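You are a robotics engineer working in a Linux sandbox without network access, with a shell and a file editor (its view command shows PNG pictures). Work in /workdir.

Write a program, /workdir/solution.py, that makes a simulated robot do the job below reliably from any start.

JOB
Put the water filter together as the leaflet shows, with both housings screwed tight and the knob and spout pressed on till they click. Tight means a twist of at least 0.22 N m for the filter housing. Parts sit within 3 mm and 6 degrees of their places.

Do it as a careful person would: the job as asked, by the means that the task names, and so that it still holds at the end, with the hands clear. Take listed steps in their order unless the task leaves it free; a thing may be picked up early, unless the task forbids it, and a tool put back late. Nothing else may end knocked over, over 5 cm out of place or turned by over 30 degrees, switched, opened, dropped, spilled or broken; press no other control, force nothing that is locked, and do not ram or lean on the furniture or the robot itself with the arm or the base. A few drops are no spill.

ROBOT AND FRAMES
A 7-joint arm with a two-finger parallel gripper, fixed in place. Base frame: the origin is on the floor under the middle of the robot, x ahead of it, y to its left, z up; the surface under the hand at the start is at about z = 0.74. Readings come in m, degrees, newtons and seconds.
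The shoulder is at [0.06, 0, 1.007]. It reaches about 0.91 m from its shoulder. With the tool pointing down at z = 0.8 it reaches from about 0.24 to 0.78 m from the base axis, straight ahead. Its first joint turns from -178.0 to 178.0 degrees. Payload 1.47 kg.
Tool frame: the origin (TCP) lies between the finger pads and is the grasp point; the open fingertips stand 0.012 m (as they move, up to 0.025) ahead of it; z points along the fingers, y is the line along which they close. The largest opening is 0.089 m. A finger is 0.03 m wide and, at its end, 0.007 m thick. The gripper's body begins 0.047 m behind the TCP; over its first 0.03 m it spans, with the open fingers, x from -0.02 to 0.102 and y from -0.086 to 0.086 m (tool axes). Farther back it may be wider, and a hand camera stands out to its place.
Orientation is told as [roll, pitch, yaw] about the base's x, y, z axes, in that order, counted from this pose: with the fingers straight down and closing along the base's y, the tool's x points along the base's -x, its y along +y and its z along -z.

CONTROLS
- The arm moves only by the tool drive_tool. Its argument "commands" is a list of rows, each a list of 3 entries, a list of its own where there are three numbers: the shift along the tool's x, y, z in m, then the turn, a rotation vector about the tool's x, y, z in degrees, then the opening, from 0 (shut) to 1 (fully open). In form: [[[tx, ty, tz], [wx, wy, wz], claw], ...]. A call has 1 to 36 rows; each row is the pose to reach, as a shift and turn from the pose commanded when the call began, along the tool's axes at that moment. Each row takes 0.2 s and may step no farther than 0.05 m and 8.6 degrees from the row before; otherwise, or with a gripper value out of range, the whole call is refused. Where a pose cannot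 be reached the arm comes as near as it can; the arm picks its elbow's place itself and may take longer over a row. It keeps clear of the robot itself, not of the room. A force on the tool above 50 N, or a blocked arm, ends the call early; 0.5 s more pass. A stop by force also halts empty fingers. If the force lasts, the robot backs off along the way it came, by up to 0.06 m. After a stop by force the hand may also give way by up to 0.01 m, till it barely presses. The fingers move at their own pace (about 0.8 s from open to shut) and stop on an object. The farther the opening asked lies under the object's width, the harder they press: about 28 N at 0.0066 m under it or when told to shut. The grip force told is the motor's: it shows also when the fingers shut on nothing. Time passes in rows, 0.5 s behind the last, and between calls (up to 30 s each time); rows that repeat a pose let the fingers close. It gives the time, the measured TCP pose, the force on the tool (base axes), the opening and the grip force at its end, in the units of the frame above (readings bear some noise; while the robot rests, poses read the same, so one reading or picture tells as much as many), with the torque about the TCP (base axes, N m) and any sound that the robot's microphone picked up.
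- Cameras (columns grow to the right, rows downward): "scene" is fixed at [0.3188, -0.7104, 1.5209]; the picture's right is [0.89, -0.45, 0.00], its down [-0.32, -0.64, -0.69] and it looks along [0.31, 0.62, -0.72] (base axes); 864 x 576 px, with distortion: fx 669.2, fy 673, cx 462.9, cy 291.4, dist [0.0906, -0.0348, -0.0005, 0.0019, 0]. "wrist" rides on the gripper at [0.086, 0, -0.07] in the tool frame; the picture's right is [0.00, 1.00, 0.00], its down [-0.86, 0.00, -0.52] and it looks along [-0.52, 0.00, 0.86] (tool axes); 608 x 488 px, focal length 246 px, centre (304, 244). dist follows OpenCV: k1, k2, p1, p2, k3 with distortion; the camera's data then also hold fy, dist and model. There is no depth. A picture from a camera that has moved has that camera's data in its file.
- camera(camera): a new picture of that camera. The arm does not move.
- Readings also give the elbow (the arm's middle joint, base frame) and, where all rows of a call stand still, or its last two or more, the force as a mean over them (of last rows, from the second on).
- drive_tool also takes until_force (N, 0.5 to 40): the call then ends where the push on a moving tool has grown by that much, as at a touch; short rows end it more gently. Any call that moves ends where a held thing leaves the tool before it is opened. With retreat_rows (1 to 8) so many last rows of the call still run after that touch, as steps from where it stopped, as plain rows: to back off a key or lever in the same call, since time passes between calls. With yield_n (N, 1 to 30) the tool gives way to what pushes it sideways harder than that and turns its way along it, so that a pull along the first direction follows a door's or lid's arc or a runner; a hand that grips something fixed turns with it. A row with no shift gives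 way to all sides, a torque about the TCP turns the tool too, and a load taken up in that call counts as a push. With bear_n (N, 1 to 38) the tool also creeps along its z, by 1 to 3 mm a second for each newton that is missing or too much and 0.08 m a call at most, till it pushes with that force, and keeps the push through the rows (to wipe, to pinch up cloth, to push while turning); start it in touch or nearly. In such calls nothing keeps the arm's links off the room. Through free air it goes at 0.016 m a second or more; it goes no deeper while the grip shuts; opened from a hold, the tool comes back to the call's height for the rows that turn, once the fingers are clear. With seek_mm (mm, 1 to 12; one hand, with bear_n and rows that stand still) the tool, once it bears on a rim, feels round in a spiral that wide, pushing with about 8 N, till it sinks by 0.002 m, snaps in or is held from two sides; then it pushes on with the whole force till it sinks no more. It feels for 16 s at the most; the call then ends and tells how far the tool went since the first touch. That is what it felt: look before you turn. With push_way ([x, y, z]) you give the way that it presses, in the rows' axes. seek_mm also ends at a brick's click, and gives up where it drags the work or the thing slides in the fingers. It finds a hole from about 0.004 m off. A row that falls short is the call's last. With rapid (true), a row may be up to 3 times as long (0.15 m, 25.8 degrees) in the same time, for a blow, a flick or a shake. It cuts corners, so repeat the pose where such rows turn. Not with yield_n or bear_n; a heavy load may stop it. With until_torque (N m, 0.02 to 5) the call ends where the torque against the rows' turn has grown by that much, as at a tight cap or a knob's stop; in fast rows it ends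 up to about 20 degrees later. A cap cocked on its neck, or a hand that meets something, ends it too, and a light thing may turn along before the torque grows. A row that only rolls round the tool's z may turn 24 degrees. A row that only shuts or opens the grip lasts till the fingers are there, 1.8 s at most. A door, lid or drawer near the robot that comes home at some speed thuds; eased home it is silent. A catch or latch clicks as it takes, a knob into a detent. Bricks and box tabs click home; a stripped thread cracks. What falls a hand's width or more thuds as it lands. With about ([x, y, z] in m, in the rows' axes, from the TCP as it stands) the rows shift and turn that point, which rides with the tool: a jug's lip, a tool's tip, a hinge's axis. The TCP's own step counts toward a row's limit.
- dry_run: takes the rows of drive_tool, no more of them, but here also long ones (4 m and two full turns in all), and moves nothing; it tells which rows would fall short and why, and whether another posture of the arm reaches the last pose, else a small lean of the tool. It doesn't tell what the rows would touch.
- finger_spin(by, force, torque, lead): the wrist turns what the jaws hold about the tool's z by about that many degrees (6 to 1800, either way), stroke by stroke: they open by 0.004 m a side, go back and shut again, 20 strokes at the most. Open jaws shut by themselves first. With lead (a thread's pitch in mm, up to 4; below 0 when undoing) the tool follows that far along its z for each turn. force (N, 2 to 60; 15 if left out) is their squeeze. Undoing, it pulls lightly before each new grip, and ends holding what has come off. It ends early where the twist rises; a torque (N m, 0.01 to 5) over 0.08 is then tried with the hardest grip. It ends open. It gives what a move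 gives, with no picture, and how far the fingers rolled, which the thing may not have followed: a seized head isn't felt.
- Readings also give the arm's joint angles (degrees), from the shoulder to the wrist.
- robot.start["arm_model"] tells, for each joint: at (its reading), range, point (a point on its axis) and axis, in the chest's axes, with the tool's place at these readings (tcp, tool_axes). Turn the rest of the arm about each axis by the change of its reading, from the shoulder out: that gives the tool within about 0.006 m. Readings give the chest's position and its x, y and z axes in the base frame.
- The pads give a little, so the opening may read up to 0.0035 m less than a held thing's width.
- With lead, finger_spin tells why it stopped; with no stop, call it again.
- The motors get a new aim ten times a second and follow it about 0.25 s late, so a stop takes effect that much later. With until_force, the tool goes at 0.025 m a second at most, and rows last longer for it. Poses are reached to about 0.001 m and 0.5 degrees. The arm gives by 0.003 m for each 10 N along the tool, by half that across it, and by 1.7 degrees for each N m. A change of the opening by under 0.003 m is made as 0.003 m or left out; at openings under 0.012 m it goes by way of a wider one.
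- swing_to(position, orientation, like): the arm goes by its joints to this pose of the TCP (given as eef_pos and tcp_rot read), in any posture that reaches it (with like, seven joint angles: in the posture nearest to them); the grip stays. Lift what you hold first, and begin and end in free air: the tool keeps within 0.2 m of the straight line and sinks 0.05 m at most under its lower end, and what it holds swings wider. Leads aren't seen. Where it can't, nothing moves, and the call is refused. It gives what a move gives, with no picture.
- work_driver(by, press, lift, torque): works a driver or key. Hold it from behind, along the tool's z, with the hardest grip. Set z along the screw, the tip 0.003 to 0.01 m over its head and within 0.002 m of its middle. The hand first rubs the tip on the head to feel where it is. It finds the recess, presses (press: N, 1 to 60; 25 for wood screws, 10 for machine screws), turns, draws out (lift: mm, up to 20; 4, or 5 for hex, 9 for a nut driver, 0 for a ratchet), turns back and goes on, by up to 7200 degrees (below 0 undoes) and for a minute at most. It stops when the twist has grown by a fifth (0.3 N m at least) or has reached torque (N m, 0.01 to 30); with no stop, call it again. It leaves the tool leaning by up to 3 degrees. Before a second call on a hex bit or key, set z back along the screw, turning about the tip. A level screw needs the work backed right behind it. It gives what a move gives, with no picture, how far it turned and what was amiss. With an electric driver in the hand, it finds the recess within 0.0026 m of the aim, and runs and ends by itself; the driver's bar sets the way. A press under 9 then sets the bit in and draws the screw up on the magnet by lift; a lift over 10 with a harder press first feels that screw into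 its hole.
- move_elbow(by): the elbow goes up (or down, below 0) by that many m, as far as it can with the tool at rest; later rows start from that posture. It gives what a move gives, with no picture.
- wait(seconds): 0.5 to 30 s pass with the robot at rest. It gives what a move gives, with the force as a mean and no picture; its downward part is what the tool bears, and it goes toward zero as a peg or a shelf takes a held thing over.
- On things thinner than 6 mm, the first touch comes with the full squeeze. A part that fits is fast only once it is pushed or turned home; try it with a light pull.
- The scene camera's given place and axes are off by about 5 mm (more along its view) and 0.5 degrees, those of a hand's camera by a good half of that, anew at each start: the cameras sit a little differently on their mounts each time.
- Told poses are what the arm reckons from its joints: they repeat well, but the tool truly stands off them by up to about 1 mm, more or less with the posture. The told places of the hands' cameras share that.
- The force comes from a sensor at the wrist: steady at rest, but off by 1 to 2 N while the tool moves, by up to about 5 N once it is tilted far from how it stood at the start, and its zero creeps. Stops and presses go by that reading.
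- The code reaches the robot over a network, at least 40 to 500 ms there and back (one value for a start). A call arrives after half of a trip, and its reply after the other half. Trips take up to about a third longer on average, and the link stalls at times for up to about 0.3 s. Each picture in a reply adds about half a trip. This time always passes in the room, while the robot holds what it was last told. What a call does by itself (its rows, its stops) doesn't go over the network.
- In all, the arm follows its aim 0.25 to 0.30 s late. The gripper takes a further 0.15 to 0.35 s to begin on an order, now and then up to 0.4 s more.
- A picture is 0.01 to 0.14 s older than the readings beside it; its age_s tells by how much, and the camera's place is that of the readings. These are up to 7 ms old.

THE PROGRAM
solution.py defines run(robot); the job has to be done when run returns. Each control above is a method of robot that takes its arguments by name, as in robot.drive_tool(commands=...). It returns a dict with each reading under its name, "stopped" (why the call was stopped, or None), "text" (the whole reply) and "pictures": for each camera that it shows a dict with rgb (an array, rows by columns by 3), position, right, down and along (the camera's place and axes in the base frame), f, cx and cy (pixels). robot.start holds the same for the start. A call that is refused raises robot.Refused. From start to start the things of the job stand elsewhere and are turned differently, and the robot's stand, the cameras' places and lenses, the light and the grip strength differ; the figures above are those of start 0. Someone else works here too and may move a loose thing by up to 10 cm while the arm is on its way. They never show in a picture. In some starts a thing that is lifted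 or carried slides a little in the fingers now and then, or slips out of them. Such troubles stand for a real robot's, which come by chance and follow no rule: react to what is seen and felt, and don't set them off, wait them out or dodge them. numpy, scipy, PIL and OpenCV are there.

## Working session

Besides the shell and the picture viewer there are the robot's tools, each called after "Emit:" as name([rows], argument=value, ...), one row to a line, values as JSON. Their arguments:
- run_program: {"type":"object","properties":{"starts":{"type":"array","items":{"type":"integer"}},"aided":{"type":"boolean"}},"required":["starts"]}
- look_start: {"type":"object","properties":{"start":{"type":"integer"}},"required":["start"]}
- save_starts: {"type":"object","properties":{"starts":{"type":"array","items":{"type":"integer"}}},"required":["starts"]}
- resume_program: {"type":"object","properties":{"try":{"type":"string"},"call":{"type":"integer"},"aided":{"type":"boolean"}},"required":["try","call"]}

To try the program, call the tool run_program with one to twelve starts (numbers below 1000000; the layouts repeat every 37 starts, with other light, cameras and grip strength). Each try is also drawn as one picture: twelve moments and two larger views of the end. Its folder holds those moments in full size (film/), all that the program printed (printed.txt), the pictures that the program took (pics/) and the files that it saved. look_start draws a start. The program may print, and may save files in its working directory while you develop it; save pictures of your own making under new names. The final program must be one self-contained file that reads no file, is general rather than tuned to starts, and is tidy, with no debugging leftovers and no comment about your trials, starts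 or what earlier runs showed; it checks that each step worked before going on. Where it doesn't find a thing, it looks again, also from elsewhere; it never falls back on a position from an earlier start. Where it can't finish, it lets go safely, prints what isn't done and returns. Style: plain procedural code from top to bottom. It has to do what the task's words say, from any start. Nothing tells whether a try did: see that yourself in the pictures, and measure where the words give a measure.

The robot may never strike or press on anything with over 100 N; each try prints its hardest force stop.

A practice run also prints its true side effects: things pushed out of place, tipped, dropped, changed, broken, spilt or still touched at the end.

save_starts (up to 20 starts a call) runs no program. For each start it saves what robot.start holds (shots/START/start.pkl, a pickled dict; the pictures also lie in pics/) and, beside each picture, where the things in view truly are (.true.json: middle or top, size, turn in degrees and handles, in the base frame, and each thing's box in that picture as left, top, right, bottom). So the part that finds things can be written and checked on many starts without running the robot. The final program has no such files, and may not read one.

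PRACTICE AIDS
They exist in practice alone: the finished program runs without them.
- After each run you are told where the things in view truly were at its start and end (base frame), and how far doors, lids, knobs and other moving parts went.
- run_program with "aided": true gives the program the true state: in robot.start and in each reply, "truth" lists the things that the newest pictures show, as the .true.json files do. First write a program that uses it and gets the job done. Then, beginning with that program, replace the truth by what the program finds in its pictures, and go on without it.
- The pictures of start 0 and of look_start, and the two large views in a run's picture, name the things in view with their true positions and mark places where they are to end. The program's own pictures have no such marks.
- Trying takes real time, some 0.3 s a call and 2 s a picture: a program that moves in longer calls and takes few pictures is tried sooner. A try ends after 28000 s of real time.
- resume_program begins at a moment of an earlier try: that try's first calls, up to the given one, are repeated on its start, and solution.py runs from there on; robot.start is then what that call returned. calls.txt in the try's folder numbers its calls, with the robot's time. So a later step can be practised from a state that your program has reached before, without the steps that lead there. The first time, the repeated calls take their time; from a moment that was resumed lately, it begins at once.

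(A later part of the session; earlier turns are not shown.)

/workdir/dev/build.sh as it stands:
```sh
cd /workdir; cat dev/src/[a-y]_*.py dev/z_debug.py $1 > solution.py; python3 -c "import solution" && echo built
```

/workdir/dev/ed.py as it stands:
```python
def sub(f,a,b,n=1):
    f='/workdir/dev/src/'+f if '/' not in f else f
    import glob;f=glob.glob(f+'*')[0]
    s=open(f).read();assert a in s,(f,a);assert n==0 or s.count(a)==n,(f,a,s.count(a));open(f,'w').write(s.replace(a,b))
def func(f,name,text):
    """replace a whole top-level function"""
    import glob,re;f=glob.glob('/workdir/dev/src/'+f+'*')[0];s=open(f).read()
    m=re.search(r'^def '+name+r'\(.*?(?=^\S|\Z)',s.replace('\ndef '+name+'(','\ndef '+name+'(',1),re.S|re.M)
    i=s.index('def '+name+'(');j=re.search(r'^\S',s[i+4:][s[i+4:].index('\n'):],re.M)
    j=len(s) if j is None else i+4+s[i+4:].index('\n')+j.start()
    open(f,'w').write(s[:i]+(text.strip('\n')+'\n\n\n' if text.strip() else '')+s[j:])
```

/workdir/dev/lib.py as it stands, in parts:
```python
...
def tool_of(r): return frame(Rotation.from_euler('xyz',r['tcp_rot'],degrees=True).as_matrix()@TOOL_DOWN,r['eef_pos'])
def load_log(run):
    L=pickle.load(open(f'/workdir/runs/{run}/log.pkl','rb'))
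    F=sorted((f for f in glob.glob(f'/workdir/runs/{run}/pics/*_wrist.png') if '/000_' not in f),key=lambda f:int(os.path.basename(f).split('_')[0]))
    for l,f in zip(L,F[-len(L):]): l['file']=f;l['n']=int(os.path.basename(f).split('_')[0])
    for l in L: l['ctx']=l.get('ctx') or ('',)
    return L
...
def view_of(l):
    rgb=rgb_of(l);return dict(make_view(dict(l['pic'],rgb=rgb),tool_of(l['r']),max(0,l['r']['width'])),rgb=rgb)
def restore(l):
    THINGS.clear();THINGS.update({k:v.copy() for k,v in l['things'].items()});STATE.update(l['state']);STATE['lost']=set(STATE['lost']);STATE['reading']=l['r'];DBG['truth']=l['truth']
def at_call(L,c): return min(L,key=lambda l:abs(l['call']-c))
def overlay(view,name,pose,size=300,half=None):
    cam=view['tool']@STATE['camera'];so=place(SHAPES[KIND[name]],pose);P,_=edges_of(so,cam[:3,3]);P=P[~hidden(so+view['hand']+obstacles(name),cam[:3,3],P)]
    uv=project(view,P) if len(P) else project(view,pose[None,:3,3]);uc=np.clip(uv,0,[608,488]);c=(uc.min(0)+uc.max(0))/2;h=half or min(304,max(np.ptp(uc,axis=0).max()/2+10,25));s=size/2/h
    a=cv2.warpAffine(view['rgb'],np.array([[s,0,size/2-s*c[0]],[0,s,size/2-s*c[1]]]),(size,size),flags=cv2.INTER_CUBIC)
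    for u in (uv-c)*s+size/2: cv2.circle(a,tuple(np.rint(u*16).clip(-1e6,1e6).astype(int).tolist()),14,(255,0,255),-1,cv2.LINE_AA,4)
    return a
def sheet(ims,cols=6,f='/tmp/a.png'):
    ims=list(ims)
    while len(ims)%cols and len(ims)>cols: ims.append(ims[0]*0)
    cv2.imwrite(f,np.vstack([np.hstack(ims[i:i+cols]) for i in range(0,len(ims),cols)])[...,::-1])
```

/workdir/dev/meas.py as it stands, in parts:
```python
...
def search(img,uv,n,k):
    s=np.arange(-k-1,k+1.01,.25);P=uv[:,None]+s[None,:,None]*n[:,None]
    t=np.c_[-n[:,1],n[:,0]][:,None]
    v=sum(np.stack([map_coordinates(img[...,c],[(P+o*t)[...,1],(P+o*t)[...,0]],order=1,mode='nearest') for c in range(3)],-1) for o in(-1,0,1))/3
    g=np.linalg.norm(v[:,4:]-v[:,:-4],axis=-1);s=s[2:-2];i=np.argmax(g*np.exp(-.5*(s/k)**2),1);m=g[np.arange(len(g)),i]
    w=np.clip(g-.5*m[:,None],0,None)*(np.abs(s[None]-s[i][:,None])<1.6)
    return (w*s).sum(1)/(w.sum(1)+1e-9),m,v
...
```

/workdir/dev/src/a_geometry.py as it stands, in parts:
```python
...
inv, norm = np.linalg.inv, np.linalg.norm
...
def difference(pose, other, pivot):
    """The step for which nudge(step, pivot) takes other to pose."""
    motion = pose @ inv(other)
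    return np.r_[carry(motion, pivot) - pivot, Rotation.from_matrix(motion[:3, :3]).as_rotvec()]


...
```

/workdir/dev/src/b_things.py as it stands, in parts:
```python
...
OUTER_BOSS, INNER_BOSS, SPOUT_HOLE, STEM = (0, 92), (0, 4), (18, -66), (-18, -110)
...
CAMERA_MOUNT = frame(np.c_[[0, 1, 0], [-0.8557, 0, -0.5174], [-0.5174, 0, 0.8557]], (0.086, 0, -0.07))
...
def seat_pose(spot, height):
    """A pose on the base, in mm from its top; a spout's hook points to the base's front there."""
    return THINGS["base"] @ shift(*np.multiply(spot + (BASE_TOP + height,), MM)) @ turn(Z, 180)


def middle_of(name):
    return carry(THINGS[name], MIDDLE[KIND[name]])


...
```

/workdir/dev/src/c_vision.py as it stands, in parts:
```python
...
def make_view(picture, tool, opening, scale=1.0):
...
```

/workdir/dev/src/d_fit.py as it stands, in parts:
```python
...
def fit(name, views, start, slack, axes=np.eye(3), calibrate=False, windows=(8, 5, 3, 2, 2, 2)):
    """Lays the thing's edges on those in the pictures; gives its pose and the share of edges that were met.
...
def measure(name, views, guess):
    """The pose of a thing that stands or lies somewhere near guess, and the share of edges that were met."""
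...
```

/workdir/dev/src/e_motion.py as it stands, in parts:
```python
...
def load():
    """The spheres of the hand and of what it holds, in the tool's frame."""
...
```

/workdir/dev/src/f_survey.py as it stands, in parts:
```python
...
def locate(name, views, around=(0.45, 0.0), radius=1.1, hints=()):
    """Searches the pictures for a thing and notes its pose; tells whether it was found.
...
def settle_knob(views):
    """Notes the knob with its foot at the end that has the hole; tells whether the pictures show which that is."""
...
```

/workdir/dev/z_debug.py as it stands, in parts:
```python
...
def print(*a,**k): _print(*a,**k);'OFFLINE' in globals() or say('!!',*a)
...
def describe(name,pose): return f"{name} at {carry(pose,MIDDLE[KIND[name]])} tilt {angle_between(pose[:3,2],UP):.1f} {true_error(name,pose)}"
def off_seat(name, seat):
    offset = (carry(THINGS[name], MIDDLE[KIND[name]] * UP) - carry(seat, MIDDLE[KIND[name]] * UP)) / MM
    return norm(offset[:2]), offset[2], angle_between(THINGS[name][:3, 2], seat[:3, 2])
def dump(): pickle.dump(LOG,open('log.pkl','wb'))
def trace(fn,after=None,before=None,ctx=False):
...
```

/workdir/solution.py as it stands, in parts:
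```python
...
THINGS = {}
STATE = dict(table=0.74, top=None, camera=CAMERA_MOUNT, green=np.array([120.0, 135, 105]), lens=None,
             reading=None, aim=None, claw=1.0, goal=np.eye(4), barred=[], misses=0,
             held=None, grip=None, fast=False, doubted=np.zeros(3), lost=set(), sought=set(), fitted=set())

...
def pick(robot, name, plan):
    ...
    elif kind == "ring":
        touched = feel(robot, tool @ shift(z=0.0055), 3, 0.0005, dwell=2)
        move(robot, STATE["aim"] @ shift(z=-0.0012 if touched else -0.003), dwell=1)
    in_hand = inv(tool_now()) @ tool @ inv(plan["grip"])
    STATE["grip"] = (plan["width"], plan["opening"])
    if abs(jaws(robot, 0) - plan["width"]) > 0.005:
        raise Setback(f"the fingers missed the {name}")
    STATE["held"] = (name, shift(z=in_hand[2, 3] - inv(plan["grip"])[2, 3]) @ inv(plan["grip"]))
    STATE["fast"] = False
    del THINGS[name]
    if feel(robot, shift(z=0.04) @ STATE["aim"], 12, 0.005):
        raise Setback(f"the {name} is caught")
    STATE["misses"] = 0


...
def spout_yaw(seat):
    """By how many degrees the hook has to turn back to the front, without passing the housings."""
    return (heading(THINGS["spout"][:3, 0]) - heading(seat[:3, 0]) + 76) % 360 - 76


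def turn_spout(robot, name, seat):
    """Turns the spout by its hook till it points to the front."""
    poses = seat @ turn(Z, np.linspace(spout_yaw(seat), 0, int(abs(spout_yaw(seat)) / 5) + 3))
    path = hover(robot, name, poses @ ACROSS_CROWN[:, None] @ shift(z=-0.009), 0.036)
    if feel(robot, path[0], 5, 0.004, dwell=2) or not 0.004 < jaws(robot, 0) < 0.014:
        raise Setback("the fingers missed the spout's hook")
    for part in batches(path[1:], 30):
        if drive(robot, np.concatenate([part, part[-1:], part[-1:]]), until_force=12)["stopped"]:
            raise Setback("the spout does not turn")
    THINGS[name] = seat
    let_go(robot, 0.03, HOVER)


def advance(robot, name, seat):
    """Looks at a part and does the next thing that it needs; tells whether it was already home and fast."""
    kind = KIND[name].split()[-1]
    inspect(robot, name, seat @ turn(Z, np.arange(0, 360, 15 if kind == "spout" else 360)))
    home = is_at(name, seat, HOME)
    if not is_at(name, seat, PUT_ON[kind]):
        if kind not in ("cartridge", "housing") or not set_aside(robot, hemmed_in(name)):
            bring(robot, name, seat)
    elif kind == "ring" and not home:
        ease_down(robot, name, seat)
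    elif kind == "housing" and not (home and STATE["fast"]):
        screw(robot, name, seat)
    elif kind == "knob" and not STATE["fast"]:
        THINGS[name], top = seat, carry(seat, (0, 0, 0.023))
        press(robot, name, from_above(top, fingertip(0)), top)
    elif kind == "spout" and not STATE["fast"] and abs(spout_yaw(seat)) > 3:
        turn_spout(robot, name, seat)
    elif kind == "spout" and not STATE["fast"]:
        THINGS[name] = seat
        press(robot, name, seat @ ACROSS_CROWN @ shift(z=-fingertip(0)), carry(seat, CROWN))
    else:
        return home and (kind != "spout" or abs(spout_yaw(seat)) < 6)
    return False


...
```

```bash
cd /workdir; python3 - <<'EOF'
import re,glob,numpy as np
E=[];rows=[]
for f in sorted(glob.glob('runs/0[34]*/trace.txt')):
    L=open(f).read().split('\n');base=None
    for i,l in enumerate(L):
        m=re.search(r'survey .* base \[.*\] (-?[\d.]+)',l)
        if m: base=float(m.group(1))
        m=re.search(r'inspect \d+s spout .*true tilt (\d+) yaw (-?[\d.]+)',l)
        if m and base is not None and int(m.group(1))<3:
            k=re.search(r'is_at True \[.*\] (-?[\d.]+)',L[i+1])
            if k:
                true=(float(m.group(2))-(round(base/45)*45-90)+180)%360-180
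                rows.append((f.split('/')[1],true,float(k.group(1))))
a=np.array([r[1:] for r in rows]);s=np.abs(a[:,0])<10
e=a[s,1]-a[s,0];print(len(e),'err mean',e.mean().round(2),'sd',e.std().round(2),'max',np.abs(e).max(),np.percentile(np.abs(e),[50,90,99]))
print([r for r in rows if abs(r[1])<10 and abs(r[2]-r[1])>1.5])
print([r for r in rows if 2<=abs(r[1])<10])
EOF
grep -c . runs/052_start155/calls.txt; cat runs/052_start155/printed.txt
```

```text
106 err mean 0.04 sd 0.89 max 4.0 [0.55  1.25  2.395]
[('030_start19', -4.0, -1.6), ('030_start19', -3.0, -1.0), ('037_start55', -9.0, -13.0), ('041_start47', 0.0, -1.7), ('041_start48', 0.0, -1.7), ('042_start50', -3.0, -1.2), ('042_start60', 0.0, 1.7), ('042_start62', 1.0, -1.3)]
[('030_start19', -4.0, -1.6), ('030_start19', -3.0, -1.0), ('036_start34', -4.0, -3.2), ('037_start55', -9.0, -13.0), ('042_start50', -3.0, -1.9), ('042_start50', -3.0, -1.2)]
657
trying again: the fingers missed the first ring
trying again: the knob is caught
the filter is put together
```

View /workdir/runs/052_start155/film.png

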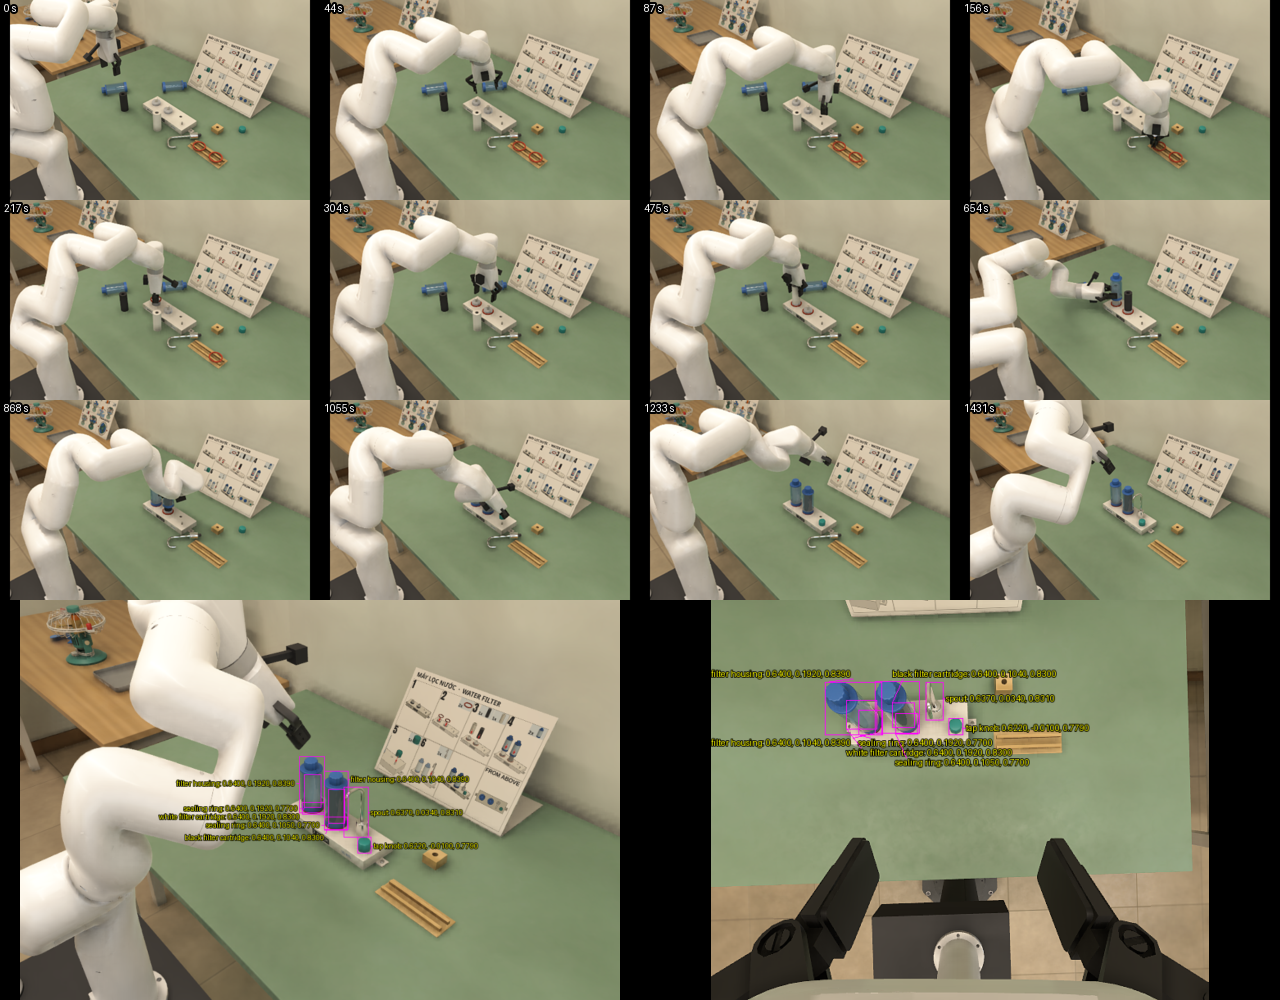

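```bash
cd /workdir; python3 - <<'EOF'
import re,glob
for f in sorted(glob.glob('runs/0[34]*/trace.txt')):
    L=open(f).read().split('\n');seq=[]
    for i,l in enumerate(L):
        m=re.search(r'inspect \d+s spout .*true tilt (\d+) yaw (-?[\d.]+)',l)
        if m and int(m.group(1))<3:
            k=re.search(r'is_at True \[.*\] (-?[\d.]+)',L[i+1])
            if k: seq.append(f"{float(m.group(2)):.0f}({k.group(1)})")
        if '] press' in l and seq: seq.append('P')
    if seq: print(f.split('/')[1][4:],' '.join(seq),end=' | ')
EOF
echo; for s in 151 152; do tail -n 62 runs/052_start$s/calls.txt | awk '{printf "%s ", substr($4,1,2)}'; echo; done
```

```text
start16 -90(-1.0) P -91(-0.2) | start19 -94(-1.6) P -93(-1.0) | start20 -169(-33.3) -135(-0.7) P -135(-0.2) | start25 -106(-15.4) -90(-0.0) P -90(0.4) | start26 -115(-29.9) -90(0.6) P -90(-0.8) | start28 -116(-26.8) -90(0.6) P -90(0.3) | start30 -106(-15.4) -90(-0.3) P -90(-0.4) | start31 -90(-1.3) P -90(-0.0) | start32 -91(-0.4) P -91(0.4) | start33 -156(-30.2) -135(-0.2) P -135(-0.1) | start35 -120(-30.0) -90(0.5) P -90(0.5) | start13 -107(-17.1) -90(-0.6) P -90(0.4) | start3 -91(-1.6) P -91(-1.0) | start34 -94(-3.2) -90(0.3) P -90(-0.8) | start37 -126(-45.2) -90(0.4) P -90(0.6) | start38 -102(-12.6) -90(-0.1) P -90(0.2) | start39 -70(16.5) -89(0.7) P -89(0.0) | start41 -91(-1.4) P -91(-0.9) | start43 -119(-28.5) -90(-1.0) P -89(0.1) | start44 -120(-30.4) -90(0.1) P -90(-0.5) | start45 -91(-1.0) P -91(-0.3) | start55 -99(-13.0) -90(1.2) P -90(0.1) | start66 -121(-31.1) -90(0.1) P -90(1.0) | start73 -120(-31.1) -90(-0.8) P -90(-0.2) | start46 -123(-32.4) -90(-0.5) P -90(1.2) | start47 -121(-30.8) -90(-1.7) P -90(-0.9) | start48 -109(-18.7) -90(-1.7) P -89(-0.3) | start49 -123(-32.7) -90(-0.6) P -90(-0.1) | start51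 -105(-14.7) -90(-0.7) P -90(-0.0) | start52 -103(-13.6) -90(0.7) P -90(0.2) | start54 -119(-28.8) -90(0.9) P -90(-0.4) | start58 -121(-31.3) -90(1.0) P -90(0.5) | start75 -125(-33.8) -90(0.6) P -90(-0.4) | start92 -104(-14.2) -90(0.1) P -90(1.2) | start50 -93(-1.9) P -93(-1.2) | start53 -116(-27.3) -90(1.2) P -90(0.1) | start56 -106(-16.7) -90(-0.0) P -90(0.6) | start57 -166(-31.2) -135(0.2) P -135(-0.2) | start59 -122(-31.0) -90(-0.3) P -91(-1.2) | start60 -74(-28.7) -45(0.2) P -45(1.7) | start62 -104(-14.9) -90(-1.2) P -89(-1.3) | start63 -104(-14.7) -90(-0.2) P -90(0.4) | start64 -108(-16.8) -90(-0.3) P -90(0.8) | start69 -105(-15.1) -90(0.1) P -90(0.2) | start0 -105(-14.3) -90(-0.3) P -90(0.4) | start11 -104(-14.6) -90(0.6) P -90(1.1) | start14 -105(-14.3) -90(0.2) P -90(-0.3) | start23 -74(-29.4) -45(1.1) P -45(0.1) | start12 65(153.1) 65(154.4) 65(155.3) 65(154.7) 65(155.3) 65(155.3) 65(153.7) 65(155.1) 65(155.1) 65(154.9) 65(154.8) 65(156.0) 65(154.5) 65(155.3) 65(154.6) 65(155.1) 65(154.9) 65(154.7) 65(154.7) 65(155.7) 65(154.6) 65(155.0) 65(155.8) 65(155.5) | start15 -119(-29.9) -90(-0.6) P -91(0.0) | start21 -120(-29.3) -90(0.2) P -90(0.6) | start26 -102(-12.0) -90(0.4) P -90(-0.8) | start4 -120(-29.9) -90(-0.8) P -90(-0.8) | start15 -107(-15.0) -90(0.4) P -90(0.8) | 
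dr dr wa dr dr dr wa dr dr dr wa dr dr dr wa dr dr dr wa dr dr dr dr dr dr sw sw sw wa ca sw wa ca dr sw sw wa dr wa dr dr dr dr dr dr dr dr dr dr dr dr dr sw wa ca sw wa ca sw sw wa ca 
sw sw wa ca dr dr dr dr wa ca dr dr sw dr dr wa ca dr dr dr dr dr dr dr dr sw sw wa ca sw sw sw wa ca dr sw sw wa dr wa dr dr dr dr dr dr dr dr dr dr sw wa ca sw sw wa ca sw sw sw wa ca 
```

```bash
cd /workdir; cp solution.py dev/solution_48of48.py; cat > /tmp/e.py <<'EOF'
exec(open('/workdir/dev/ed.py').read())
sub('b_', '''             held=None, grip=None, fast=False, doubted=np.zeros(3), lost=set(), sought=set(), fitted=set())''',
'''             held=None, grip=None, fast=False, turned=False,
             doubted=np.zeros(3), lost=set(), sought=set(), fitted=set())''')
sub('h_', '''    STATE["fast"] = False
    del THINGS[name]''', '''    STATE.update(fast=False, turned=False)
    del THINGS[name]''')
sub('i_', '''    """Turns the spout by its hook till it points to the front."""
''', '''    """Turns the spout by its hook till it points to the front; the fingers set it truer than a picture can tell."""
    STATE["turned"] = True
''')
sub('i_', '''not STATE["fast"] and abs(spout_yaw(seat)) > 3:''', '''not STATE["fast"] and (abs(spout_yaw(seat)) > 3 or not STATE["turned"]):''')
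EOF
python3 /tmp/e.py; bash dev/build.sh; awk 'length>120{print FILENAME": "FNR": "length}' dev/src/*.py
```

```text
built
```

Emit:
run_program(starts=[155,151,150], aided=true)

```text
start 155: the program ran to its end; ended at 1197 s after 545 calls; force stops 0; side effects: none; picture: runs/053_start155/film.png
truly, at the start (base frame, m): sealing ring middle [0.587, -0.148, 0.754], turned -91.0 degrees; white filter cartridge middle [0.54, 0.068, 0.787], turned -16.0 degrees; sealing ring middle [0.59, -0.235, 0.754], turned -90.0 degrees; black filter cartridge middle [0.515, 0.292, 0.787], turned -51.0 degrees; filter housing middle [0.822, 0.25, 0.768], turned 86.0 degrees; filter housing middle [0.563, 0.452, 0.768], turned -27.0 degrees; spout middle [0.569, -0.078, 0.75], turned -132.0 degrees; tap knob middle [0.813, -0.206, 0.751], turned -111.0 degrees
truly, at the end (base frame, m): sealing ring middle [0.639, 0.192, 0.77], turned -94.0 degrees; white filter cartridge middle [0.64, 0.192, 0.83], turned -11.0 degrees; sealing ring middle [0.64, 0.104, 0.77], turned -85.0 degrees; black filter cartridge middle [0.641, 0.104, 0.83], turned -51.0 degrees; filter housing middle [0.64, 0.192, 0.839], turned 113.0 degrees; filter housing middle [0.64, 0.104, 0.839], turned -102.0 degrees; spout middle [0.637, 0.034, 0.831], turned -90.0 degrees; tap knob middle [0.622, -0.01, 0.779], turned -92.0 degrees
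the filter is put together
cpu 97 pics 87

start 151: the program ran to its end; ended at 1069 s after 478 calls; force stops 0; side effects: none; picture: runs/053_start151/film.png
truly, at the start (base frame, m): sealing ring middle [0.54, -0.145, 0.754], turned -90.0 degrees; white filter cartridge middle [0.452, 0.28, 0.787], turned 52.0 degrees; sealing ring middle [0.54, -0.235, 0.754], turned -90.0 degrees; black filter cartridge middle [0.74, 0.474, 0.787], turned 136.0 degrees; filter housing middle [0.473, 0.118, 0.768], turned -157.0 degrees; filter housing middle [0.674, 0.311, 0.768], turned -90.0 degrees; spout middle [0.666, 0.111, 0.751], turned 108.0 degrees; tap knob middle [0.677, -0.036, 0.751], turned 14.0 degrees
truly, at the end (base frame, m): sealing ring middle [0.59, 0.192, 0.77], turned -91.0 degrees; white filter cartridge middle [0.591, 0.192, 0.83], turned 58.0 degrees; sealing ring middle [0.59, 0.104, 0.77], turned -95.0 degrees; black filter cartridge middle [0.59, 0.105, 0.83], turned 136.0 degrees; filter housing middle [0.59, 0.192, 0.839], turned 118.0 degrees; filter housing middle [0.59, 0.104, 0.839], turned -75.0 degrees; spout middle [0.587, 0.034, 0.831], turned -91.0 degrees; tap knob middle [0.572, -0.01, 0.779], turned 14.0 degrees
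the filter is put together
cpu 92 pics 79

start 150: the program ran to its end; ended at 1247 s after 624 calls; force stops 0; side effects: none; picture: runs/053_start150/film.png
truly, at the start (base frame, m): sealing ring middle [0.54, -0.145, 0.754], turned -90.0 degrees; white filter cartridge middle [0.61, 0.457, 0.787], turned 7.0 degrees; sealing ring middle [0.54, -0.235, 0.754], turned -90.0 degrees; black filter cartridge middle [0.444, 0.148, 0.787], turned 8.0 degrees; filter housing middle [0.418, 0.331, 0.768], turned 84.0 degrees; filter housing middle [0.785, 0.455, 0.768], turned 69.0 degrees; spout middle [0.623, -0.139, 0.751], turned 126.0 degrees; tap knob middle [0.698, 0.062, 0.751], turned 27.0 degrees; leaflet middle [0.874, 0.017, 0.873], turned -102.0 degrees
truly, at the end (base frame, m): sealing ring middle [0.589, 0.192, 0.77], turned -92.0 degrees; white filter cartridge middle [0.59, 0.192, 0.83], turned 12.0 degrees; sealing ring middle [0.59, 0.104, 0.77], turned -91.0 degrees; black filter cartridge middle [0.591, 0.104, 0.83], turned 2.0 degrees; filter housing middle [0.59, 0.192, 0.839], turned 123.0 degrees; filter housing middle [0.59, 0.104, 0.839], turned -98.0 degrees; spout middle [0.587, 0.034, 0.831], turned -90.0 degrees; tap knob middle [0.572, -0.01, 0.779], turned 31.0 degrees
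trying again: stopped in row 3: the held thing left the tool; the commanded pose is now the measured one
trying again: stopped in row 7: the held thing left the tool; the commanded pose is now the measured one
the filter is put together
cpu 116 pics 103
```

```bash
cd /workdir; awk '$2>960 && $2<1130 {printf "%s:%s:%s ", $1,int($2),substr($4,1,2)}' runs/052_start155/calls.txt; echo; grep -n "knob" runs/053_start155/trace.txt | cut -c1-200; awk '/plan knob/{f=1} f&&n++<8' runs/053_start155/trace.txt | cut -c1-200
```

```text
418:1000:fi 419:1001:wa 420:1003:dr 421:1005:dr 422:1006:dr 423:1008:sw 424:1010:sw 425:1011:wa 426:1012:ca 427:1014:sw 428:1015:wa 429:1016:ca 430:1019:dr 431:1021:sw 432:1022:wa 433:1022:ca 434:1024:sw 435:1026:wa 436:1026:ca 437:1029:dr 438:1031:sw 439:1033:sw 440:1035:wa 441:1035:ca 442:1036:dr 443:1040:dr 444:1042:dr 445:1045:dr 446:1046:wa 447:1047:ca 448:1049:dr 449:1052:dr 450:1053:sw 451:1054:wa 452:1055:ca 453:1056:dr 454:1057:dr 455:1065:dr 456:1066:dr 457:1068:dr 458:1070:dr 459:1072:sw 460:1073:sw 461:1075:wa 462:1075:ca 463:1077:sw 464:1079:sw 465:1081:sw 466:1082:sw 467:1083:wa 468:1083:ca 469:1086:dr 470:1089:sw 471:1091:sw 472:1092:sw 473:1093:wa 474:1095:dr 475:1097:wa 476:1100:dr 477:1102:dr 478:1103:dr 479:1105:dr 480:1107:dr 481:1109:dr 482:1111:dr 483:1113:dr 484:1115:dr 485:1117:sw 486:1118:wa 487:1118:ca 488:1120:sw 489:1122:sw 490:1124:sw 491:1126:sw 492:1128:sw 493:1129:wa 494:1129:ca 
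109:[395] inspect 1s knob at [ 0.8133 -0.2049  0.7504] tilt 0.0 err [0.3 1.1 0.4] true tilt 0 yaw -111.0
110:[395] plan knob seat=True 0s cost 1.25 w 0.030/0.046 lean 30 tcp [ 1.0206  0.     35.2678] tilt 30 yz 0.00 xz 0.50 spare 0.054
119:[427] inspect 1s knob at [ 0.6209 -0.0096  0.7784] tilt 0.0 err [-1.1  0.4 -1.6] true tilt 0 yaw -92.0
124:[452] inspect 1s knob at [ 0.621  -0.0089  0.7784] tilt 0.0 err [-1.   1.1  0.4] true tilt 0 yaw -92.0
126:[452] ===== knob True t=1019
[395] plan knob seat=True 0s cost 1.25 w 0.030/0.046 lean 30 tcp [ 1.0206  0.     35.2678] tilt 30 yz 0.00 xz 0.50 spare 0.054
[404] picked met 0.63 w 0.03 dz -0.9
[406] hold met 0.56/0.75 w 0.03 d [-0.6 -0.1  2.2  0.  -0.   0. ] TAKEN [-0.3 -0.1  1.8  0.  -0.   0. ] err [-0.3  1.3 -1.9] true tilt 0 yaw -111.0
[406] place seat=True 0s tilt 30 yz 0.00 xz 0.50 spare 0.271
[408]   corrective swing [ 6.  0. -5.  1.  9. -1. -7.]
[411] hold met 0.73/0.73 w 0.03 d [-0.6 -0.1  0.4  0.  -0.   0. ]  err [-0.3  0.9 -2.7] true tilt 0 yaw -105.0
[414]     drive_tool stopped in row 24: dF was ask  z=0.8135 F=[-2.0, 0.3, 1.2] w=0.03
[414] lowered True [-0.1  0.7  6.5] F [-2.0, 0.3, 1.2]
```

```bash
cd /workdir; cat > solution.py <<'EOF'
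import cv2
def run(robot):
    print(robot.start['text'][:900])
    for c in ('scene','wrist'):
        cv2.imwrite(f'probe_{c}.png', robot.camera(camera=c)['pictures'][c]['rgb'][...,::-1])
EOF
```

```text
(no output)
```

Emit:
resume_program(try="052_start155", call=445, aided=true)

```text
start 155: the program ran to its end; ended at 1047 s after 2 calls; force stops 0; side effects: wf knob is still touched; picture: runs/054_start155/film.png
truly, at the start (base frame, m): sealing ring middle [0.587, -0.148, 0.754], turned -91.0 degrees; white filter cartridge middle [0.54, 0.068, 0.787], turned -16.0 degrees; sealing ring middle [0.59, -0.235, 0.754], turned -90.0 degrees; black filter cartridge middle [0.515, 0.292, 0.787], turned -51.0 degrees; filter housing middle [0.822, 0.25, 0.768], turned 86.0 degrees; filter housing middle [0.563, 0.452, 0.768], turned -27.0 degrees; spout middle [0.569, -0.078, 0.75], turned -132.0 degrees; tap knob middle [0.813, -0.206, 0.751], turned -111.0 degrees
truly, at the end (base frame, m): sealing ring middle [0.64, 0.192, 0.77], turned -94.0 degrees; sealing ring middle [0.64, 0.105, 0.77], turned -87.0 degrees; black filter cartridge middle [0.64, 0.104, 0.83], turned -50.0 degrees; filter housing middle [0.64, 0.192, 0.839], turned 114.0 degrees; filter housing middle [0.64, 0.104, 0.839], turned -104.0 degrees; spout middle [0.569, -0.078, 0.75], turned -132.0 degrees; tap knob middle [0.813, -0.206, 0.791], turned -111.0 degrees; leaflet middle [1.011, 0.03, 0.873], turned -90.0 degrees
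time_s: 1045.3
eef_pos: [0.8118, -0.2046, 0.8147]
tcp_rot: [0.1, 30.2, 159.9]
force: [-1.6, 0.1, 0.3]
moment: [0.01, -0.17, 0.0]
width: 0.03
finger_force: 27.9
joint angles: [-12.5, 54.7, -3.5, 72.2, -1.2, 23.1, 7.5]
elbow: [0.3218, -0.0611, 1.133]
joints allow a turn about the tool's z of: [200.0, -210.0]
chest position: [0.0, 0.0, 1.007]
chest axes: [[1.0, 0.0, 0.0], [0.0, 1.0, 0.0], [0.0, 0.0, 1.0]]
```

```bash
cd /workdir; cat dev/src/[a-y]_*.py > solution.py; ls -d runs/054*; ls runs/054*
```

```text
runs/054_start155
calls.txt
film
film.png
pics
printed.txt
probe_scene.png
probe_wrist.png
solution.py
```

```bash
cd /workdir; awk '$1>483 {printf "%s:%s:%s ", $1,int($2),substr($4,1,2)}' runs/052_start155/calls.txt; echo; awk '$1>=411' runs/053_start155/trace.txt | sed -n '/^\[411\]/,/===== knob/p' | cut -c1-200;  sed -n '/^\[411\]/,/===== knob/p' runs/053_start155/trace.txt | cut -c1-200
```

```text
484:1115:dr 485:1117:sw 486:1118:wa 487:1118:ca 488:1120:sw 489:1122:sw 490:1124:sw 491:1126:sw 492:1128:sw 493:1129:wa 494:1129:ca 495:1133:dr 496:1135:sw 497:1137:sw 498:1139:sw 499:1141:sw 500:1142:sw 501:1144:wa 502:1144:ca 503:1145:dr 504:1149:dr 505:1151:dr 506:1153:dr 507:1154:wa 508:1155:dr 509:1157:wa 510:1157:ca 511:1159:dr 512:1161:wa 513:1161:ca 514:1162:dr 515:1164:dr 516:1171:dr 517:1172:dr 518:1174:dr 519:1176:dr 520:1178:sw 521:1179:wa 522:1180:ca 523:1181:sw 524:1183:sw 525:1185:sw 526:1187:sw 527:1189:sw 528:1190:wa 529:1191:ca 530:1194:dr 531:1196:sw 532:1198:sw 533:1201:sw 534:1203:sw 535:1204:wa 536:1206:dr 537:1208:wa 538:1211:dr 539:1212:dr 540:1214:dr 541:1216:dr 542:1217:dr 543:1219:dr 544:1221:dr 545:1224:dr 546:1225:dr 547:1227:sw 548:1228:wa 549:1229:ca 550:1231:sw 551:1233:sw 552:1235:sw 553:1236:sw 554:1238:wa 555:1238:ca 556:1240:dr 557:1242:sw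 558:1244:sw 559:1246:sw 560:1249:sw 561:1250:wa 562:1250:ca 563:1253:sw 564:1255:sw 565:1256:sw 566:1258:sw 567:1260:wa 568:1260:ca 569:1262:dr 570:1264:sw 571:1266:sw 572:1268:sw 573:1269:wa 574:1270:ca 575:1272:sw 576:1274:wa 577:1274:ca 578:1281:dr 579:1283:sw 580:1285:sw 581:1286:sw 582:1288:wa 583:1288:ca 584:1289:dr 585:1293:dr 586:1295:dr 587:1297:dr 588:1299:wa 589:1299:ca 590:1303:dr 591:1306:dr 592:1307:wa 593:1307:ca 594:1309:dr 595:1310:dr 596:1312:dr 597:1319:dr 598:1321:dr 599:1322:dr 600:1325:dr 601:1327:dr 602:1330:sw 603:1332:sw 604:1333:wa 605:1333:ca 606:1336:sw 607:1337:sw 608:1339:wa 609:1339:ca 610:1344:dr 611:1347:sw 612:1348:sw 613:1349:wa 614:1353:dr 615:1354:dr 616:1357:dr 617:1358:dr 618:1360:dr 619:1362:dr 620:1363:sw 621:1364:wa 622:1365:ca 623:1367:sw 624:1369:sw 625:1370:sw 626:1372:wa 627:1372:ca 628:1377:dr 629:1380:sw 630:1382:sw 631:1383:wa 632:1385:dr 633:1386:wa 634:1390:dr 635:1391:dr 636:1393:dr 637:1395:dr 638:1396:dr 639:1398:dr 640:1400:dr 641:1401:dr 642:1403:dr 643:1405:dr 644:1408:dr 645:1410:dr 646:1411:sw 647:1413:wa 648:1413:ca 649:1415:sw 650:1417:sw 651:1419:sw 652:1420:wa 653:1420:ca 654:1426:sw 655:1428:sw 656:1430:wa 657:1430:ca 
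[411] hold met 0.73/0.73 w 0.03 d [-0.6 -0.1  0.4  0.  -0.   0. ]  err [-0.3  0.9 -2.7] true tilt 0 yaw -105.0
[414]     drive_tool stopped in row 24: dF was ask  z=0.8135 F=[-2.0, 0.3, 1.2] w=0.03
[414] lowered True [-0.1  0.7  6.5] F [-2.0, 0.3, 1.2]
[427]   track: moved 8.0 spout at [ 0.5662 -0.0809  0.7509] tilt 91.4 err [-0.3  0.8  1.3] true tilt 91 yaw -132.0
[427] inspect 1s knob at [ 0.6209 -0.0096  0.7784] tilt 0.0 err [-1.1  0.4 -1.6] true tilt 0 yaw -92.0
[427]   is_at True [ 1.2 -0.3  0.2] 
[435]     drive_tool stopped in row 10: dF was ask  z=0.8162 F=[-0.1, -0.3, 1.5] w=0.0
[439]     drive_tool  {'heard': 'snap'} z=0.8152 F=[0.5, 0.2, 18.2] w=0.0
[442] press True [(16, [1.0, -1.0, 15.0]), (20, [0.0, 0.0, 18.0]), (10, [2.0, 0.0, 11.0]), (2, [-2.0, -0.0, 4.0])]
[452] inspect 1s knob at [ 0.621  -0.0089  0.7784] tilt 0.0 err [-1.   1.1  0.4] true tilt 0 yaw -92.0
[452]   is_at True [ 1.6 -0.3  0.2] 
[452] ===== knob True t=1019
[411] hold met 0.73/0.73 w 0.03 d [-0.6 -0.1  0.4  0.  -0.   0. ]  err [-0.3  0.9 -2.7] true tilt 0 yaw -105.0
[414]     drive_tool stopped in row 24: dF was ask  z=0.8135 F=[-2.0, 0.3, 1.2] w=0.03
[414] lowered True [-0.1  0.7  6.5] F [-2.0, 0.3, 1.2]
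[427]   track: moved 8.0 spout at [ 0.5662 -0.0809  0.7509] tilt 91.4 err [-0.3  0.8  1.3] true tilt 91 yaw -132.0
[427] inspect 1s knob at [ 0.6209 -0.0096  0.7784] tilt 0.0 err [-1.1  0.4 -1.6] true tilt 0 yaw -92.0
[427]   is_at True [ 1.2 -0.3  0.2] 
[435]     drive_tool stopped in row 10: dF was ask  z=0.8162 F=[-0.1, -0.3, 1.5] w=0.0
[439]     drive_tool  {'heard': 'snap'} z=0.8152 F=[0.5, 0.2, 18.2] w=0.0
[442] press True [(16, [1.0, -1.0, 15.0]), (20, [0.0, 0.0, 18.0]), (10, [2.0, 0.0, 11.0]), (2, [-2.0, -0.0, 4.0])]
[452] inspect 1s knob at [ 0.621  -0.0089  0.7784] tilt 0.0 err [-1.   1.1  0.4] true tilt 0 yaw -92.0
[452]   is_at True [ 1.6 -0.3  0.2] 
[452] ===== knob True t=1019
```

```bash
cd /workdir; grep -l "is caught" runs/*/printed.txt; ls runs/054_start155/pics | head; cat > solution.py <<'EOF'
import pickle
def run(robot):
    s=dict(robot.start); r=robot.wait(seconds=0.5)
    pickle.dump((s,{k:v for k,v in r.items() if k!='pictures'}),open('probe.pkl','wb'))
EOF
```

```text
runs/052_start155/printed.txt
498_scene.json
498_scene.png
499_wrist.json
499_wrist.png
```

Emit:
resume_program(try="052_start155", call=487, aided=true)

```text
start 155: the program ran to its end; ended at 1121 s after 1 calls; force stops 0; side effects: none; picture: runs/055_start155/film.png
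truly, at the start (base frame, m): sealing ring middle [0.587, -0.148, 0.754], turned -91.0 degrees; white filter cartridge middle [0.54, 0.068, 0.787], turned -16.0 degrees; sealing ring middle [0.59, -0.235, 0.754], turned -90.0 degrees; black filter cartridge middle [0.515, 0.292, 0.787], turned -51.0 degrees; filter housing middle [0.822, 0.25, 0.768], turned 86.0 degrees; filter housing middle [0.563, 0.452, 0.768], turned -27.0 degrees; spout middle [0.569, -0.078, 0.75], turned -132.0 degrees; tap knob middle [0.813, -0.206, 0.751], turned -111.0 degrees
truly, at the end (base frame, m): sealing ring middle [0.64, 0.192, 0.77], turned -94.0 degrees; white filter cartridge middle [0.64, 0.192, 0.83], turned -7.0 degrees; sealing ring middle [0.64, 0.105, 0.77], turned -87.0 degrees; black filter cartridge middle [0.64, 0.104, 0.83], turned -50.0 degrees; filter housing middle [0.64, 0.192, 0.839], turned 114.0 degrees; filter housing middle [0.64, 0.104, 0.839], turned -104.0 degrees; spout middle [0.569, -0.078, 0.75], turned -132.0 degrees; tap knob middle [0.622, -0.01, 0.779], turned -106.0 degrees; leaflet middle [1.011, 0.03, 0.873], turned -90.0 degrees
```

Emit:
resume_program(try="052_start155", call=494, aided=true)

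```text
start 155: the program ran to its end; ended at 1131 s after 1 calls; force stops 0; side effects: none; picture: runs/056_start155/film.png
truly, at the start (base frame, m): sealing ring middle [0.587, -0.148, 0.754], turned -91.0 degrees; white filter cartridge middle [0.54, 0.068, 0.787], turned -16.0 degrees; sealing ring middle [0.59, -0.235, 0.754], turned -90.0 degrees; black filter cartridge middle [0.515, 0.292, 0.787], turned -51.0 degrees; filter housing middle [0.822, 0.25, 0.768], turned 86.0 degrees; filter housing middle [0.563, 0.452, 0.768], turned -27.0 degrees; spout middle [0.569, -0.078, 0.75], turned -132.0 degrees; tap knob middle [0.813, -0.206, 0.751], turned -111.0 degrees
truly, at the end (base frame, m): sealing ring middle [0.64, 0.192, 0.77], turned -94.0 degrees; white filter cartridge middle [0.64, 0.192, 0.83], turned -7.0 degrees; sealing ring middle [0.64, 0.105, 0.77], turned -87.0 degrees; black filter cartridge middle [0.64, 0.104, 0.83], turned -50.0 degrees; filter housing middle [0.64, 0.192, 0.839], turned 114.0 degrees; filter housing middle [0.64, 0.104, 0.839], turned -104.0 degrees; spout middle [0.569, -0.078, 0.75], turned -132.0 degrees; tap knob middle [0.622, -0.01, 0.779], turned -106.0 degrees; leaflet middle [1.011, 0.03, 0.873], turned -90.0 degrees
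```

```bash
cd /workdir; cat dev/src/[a-y]_*.py > solution.py; ls runs/055* runs/056*
```

```text
runs/055_start155:
calls.txt
film
film.png
pics
printed.txt
probe.pkl
solution.py

runs/056_start155:
calls.txt
film
film.png
pics
printed.txt
probe.pkl
solution.py
```

```bash
cd /workdir; cat > /tmp/t100.py <<'EOF'
exec(open('/workdir/dev/lib.py').read())
L=load_log('053_start155');l=at_call(L,447);restore(l);STATE.setdefault('turned',False)
V=[]
for r in('055','056'):
    s,w=pickle.load(open(f'/workdir/runs/{r}_start155/probe.pkl','rb'));p=s['pictures']['wrist']
    V.append(dict(make_view(p,tool_of(w),w['width']),rgb=p['rgb']));DBG['truth']=s.get('truth')
seat=seat_pose(STEM,0);ims=[]
for i in range(6):
    THINGS['knob']=seat.copy()
    ok=locate('knob',V,middle_of('knob'),0.15,[seat]);a=off_seat('knob',seat);sk=settle_knob(V)
    _print(ok,sk,np.round(a,1),np.round(off_seat('knob',seat),1),describe('knob',THINGS['knob']))
for v in V: ims+=[overlay(v,'knob',THINGS['knob'],400,45),overlay(v,'knob',seat,400,45)]
_print(measure('knob',V,seat)[1])
sheet(ims,4)
EOF
python3 /tmp/t100.py
```

```text
True True [ 3.4 -0.3  0.2] [ 3.4 -0.3  0.2] knob at [ 0.6229 -0.0068  0.7784] tilt 0.0 err [0.9 3.2 0.4] true tilt 0 yaw -106.0
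True True [ 3.4 -0.3  0.2] [ 3.4 -0.3  0.2] knob at [ 0.6229 -0.0068  0.7784] tilt 0.0 err [0.9 3.2 0.4] true tilt 0 yaw -106.0
True True [ 3.4 -0.3  0.2] [ 3.4 -0.3  0.2] knob at [ 0.6229 -0.0068  0.7784] tilt 0.0 err [0.9 3.2 0.4] true tilt 0 yaw -106.0
True True [ 3.4 -0.3  0.2] [ 3.4 -0.3  0.2] knob at [ 0.6229 -0.0068  0.7784] tilt 0.0 err [0.9 3.2 0.4] true tilt 0 yaw -106.0
True True [ 3.4 -0.3  0.2] [ 3.4 -0.3  0.2] knob at [ 0.6229 -0.0068  0.7784] tilt 0.0 err [0.9 3.2 0.4] true tilt 0 yaw -106.0
True True [ 3.4 -0.3  0.2] [ 3.4 -0.3  0.2] knob at [ 0.6229 -0.0068  0.7784] tilt 0.0 err [0.9 3.2 0.4] true tilt 0 yaw -106.0
0.40803596
```

View /tmp/a.png

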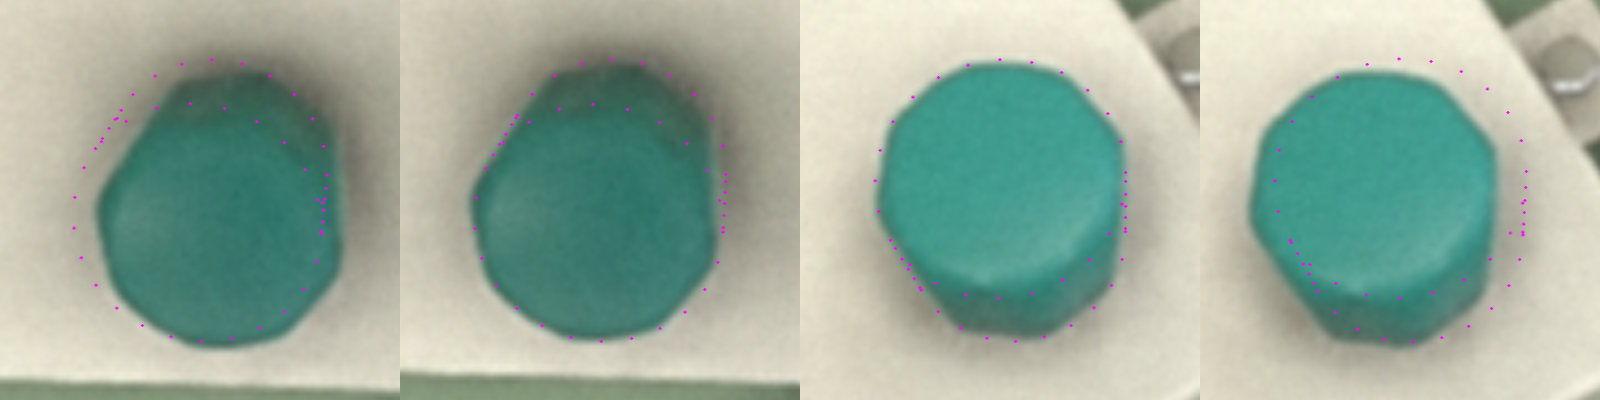

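```bash
cd /workdir; cat >> /tmp/t100.py <<'EOF'
for v,r in zip(V,('055','056')):
    P,met=fit('base',[v],THINGS['base'],(6,6,0.05,0.01,0.01,0.05),windows=(12,8,5,3,2,2))
    K,m2=fit('knob',[v],seat,(6,6,0.05,0.01,0.01,0.05))
    s,w=pickle.load(open(f'/workdir/runs/{r}_start155/probe.pkl','rb'))
    cam=v['tool']@STATE['camera']
    _print('base',np.round((P-THINGS['base'])[:3,3]*1e3,1),round(met,2),'knob',np.round((K-seat)[:3,3]*1e3,1),round(m2,2),w['joint angles'],w['tcp_rot'],w['force'],'dist',norm(cam[:3,3]-seat[:3,3]).round(3),
      'told cam diff',np.round((s['pictures']['wrist']['position']-(v['tool']@CAMERA_MOUNT)[:3,3])*1e3,1))
_print('cal',difference(inv(CAMERA_MOUNT)@STATE['camera'],np.eye(4),np.zeros(3))*[1e3,1e3,1e3,57.3,57.3,57.3])
for l in L:
    if l['ctx'][0]=='survey' and l['call']>15:
        v=view_of(l);P,met=fit('base',[v],THINGS['base'],(6,6,0.05,0.01,0.01,0.05),windows=(12,8,5,3,2,2))
        _print(l['call'],np.round((P-THINGS['base'])[:3,3]*1e3,1),round(met,2),l['r']['joint angles'])
EOF
python3 /tmp/t100.py | tail -n +8; python3 - <<'EOF'
import re,glob,collections,numpy as np
D=collections.defaultdict(list)
for f in sorted(glob.glob('/workdir/runs/0[45]*/trace.txt')+glob.glob('/workdir/runs/03[6-9]*/trace.txt')):
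    L=open(f).read().split('\n')
    for i,l in enumerate(L[:-1]):
        m=re.search(r'inspect \d+s (?:first |second |white |black )?(\w+) at .*err \[(.*?)\]',l);k=re.search(r'is_at \w+ \[(.*?)\]',L[i+1])
        if m and k:
            e=np.array(m.group(2).split(),float);D[m.group(1)].append((np.hypot(*e[:2]),float(k.group(1).split()[0])))
for n,v in D.items():
    v=np.array(v);print(n,len(v),'err p50/90/99/max',np.percentile(v[:,0],[50,90,99,100]).round(1),'off seat',np.percentile(v[:,1],[50,90,97,100]).round(1))
EOF
```

```text
base [-0.5  0.4  0. ] 0.9 knob [-0.3  0.6 -0. ] 0.47 [-8.1, 20.5, 4.8, 110.4, 5.4, 51.4, -5.6] [-6.0, -1.9, 178.6] [-0.8, -0.2, 0.1] dist 0.151 told cam diff [ 1.1 -0.1  0.2]
base [-2.5  3.5  0. ] 0.38 knob [ 0.8  3.4 -0. ] 0.59 [26.1, 24.8, -1.7, 136.7, 72.0, -30.8, -20.4] [-5.9, 40.4, 146.0] [-1.7, 0.4, 1.3] dist 0.151 told cam diff [ 1.1 -0.3  0.3]
cal [ 1.488   0.9279  6.2948  0.1998 -0.2245 -0.0914]
16 [0.2 0.  0. ] 0.55 [12.3, 25.7, 0.7, 101.0, -5.6, 51.3, -58.0]
20 [ 0.5 -0.1  0. ] 0.69 [15.4, 32.9, 0.8, 88.3, -0.2, 63.5, 61.7]
25 [-0.   0.3  0. ] 0.9 [-7.6, 22.3, 21.7, 113.2, -20.6, 29.8, -136.8]
30 [-0.7  1.   0. ] 0.46 [10.6, 26.1, -1.6, 102.7, 22.1, 43.3, 129.3]
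34 [ 0.2 -0.1  0. ] 0.89 [6.5, 35.5, -1.1, 87.1, 3.1, 63.8, 89.9]
40 [ 0.  -0.2 -0. ] 0.89 [-51.6, 56.0, 63.7, 91.3, -38.0, 59.0, -138.7]
45 [0.1 0.1 0. ] 0.87 [5.2, 20.9, 0.3, 104.3, -8.1, 53.6, -23.8]
48 [-0.6  0.1 -0. ] 0.91 [-4.0, 33.6, 2.3, 89.5, 13.5, 68.7, 20.0]
ring 133 err p50/90/99/max [0.7 1.4 2.9 3.9] off seat [ 0.4  1.   4.6 12.4]
cartridge 99 err p50/90/99/max [0.7 1.3 2.3 2.3] off seat [0.7 1.2 1.8 2.7]
housing 187 err p50/90/99/max [0.6 1.2 2.4 2.6] off seat [0.3 0.8 1.3 1.9]
knob 95 err p50/90/99/max [0.6 1.4 2.6 2.8] off seat [0.4 0.9 1.6 2.3]
spout 155 err p50/90/99/max [0.7 1.5 2.3 3.3] off seat [0.3 0.7 0.9 2.3]
```

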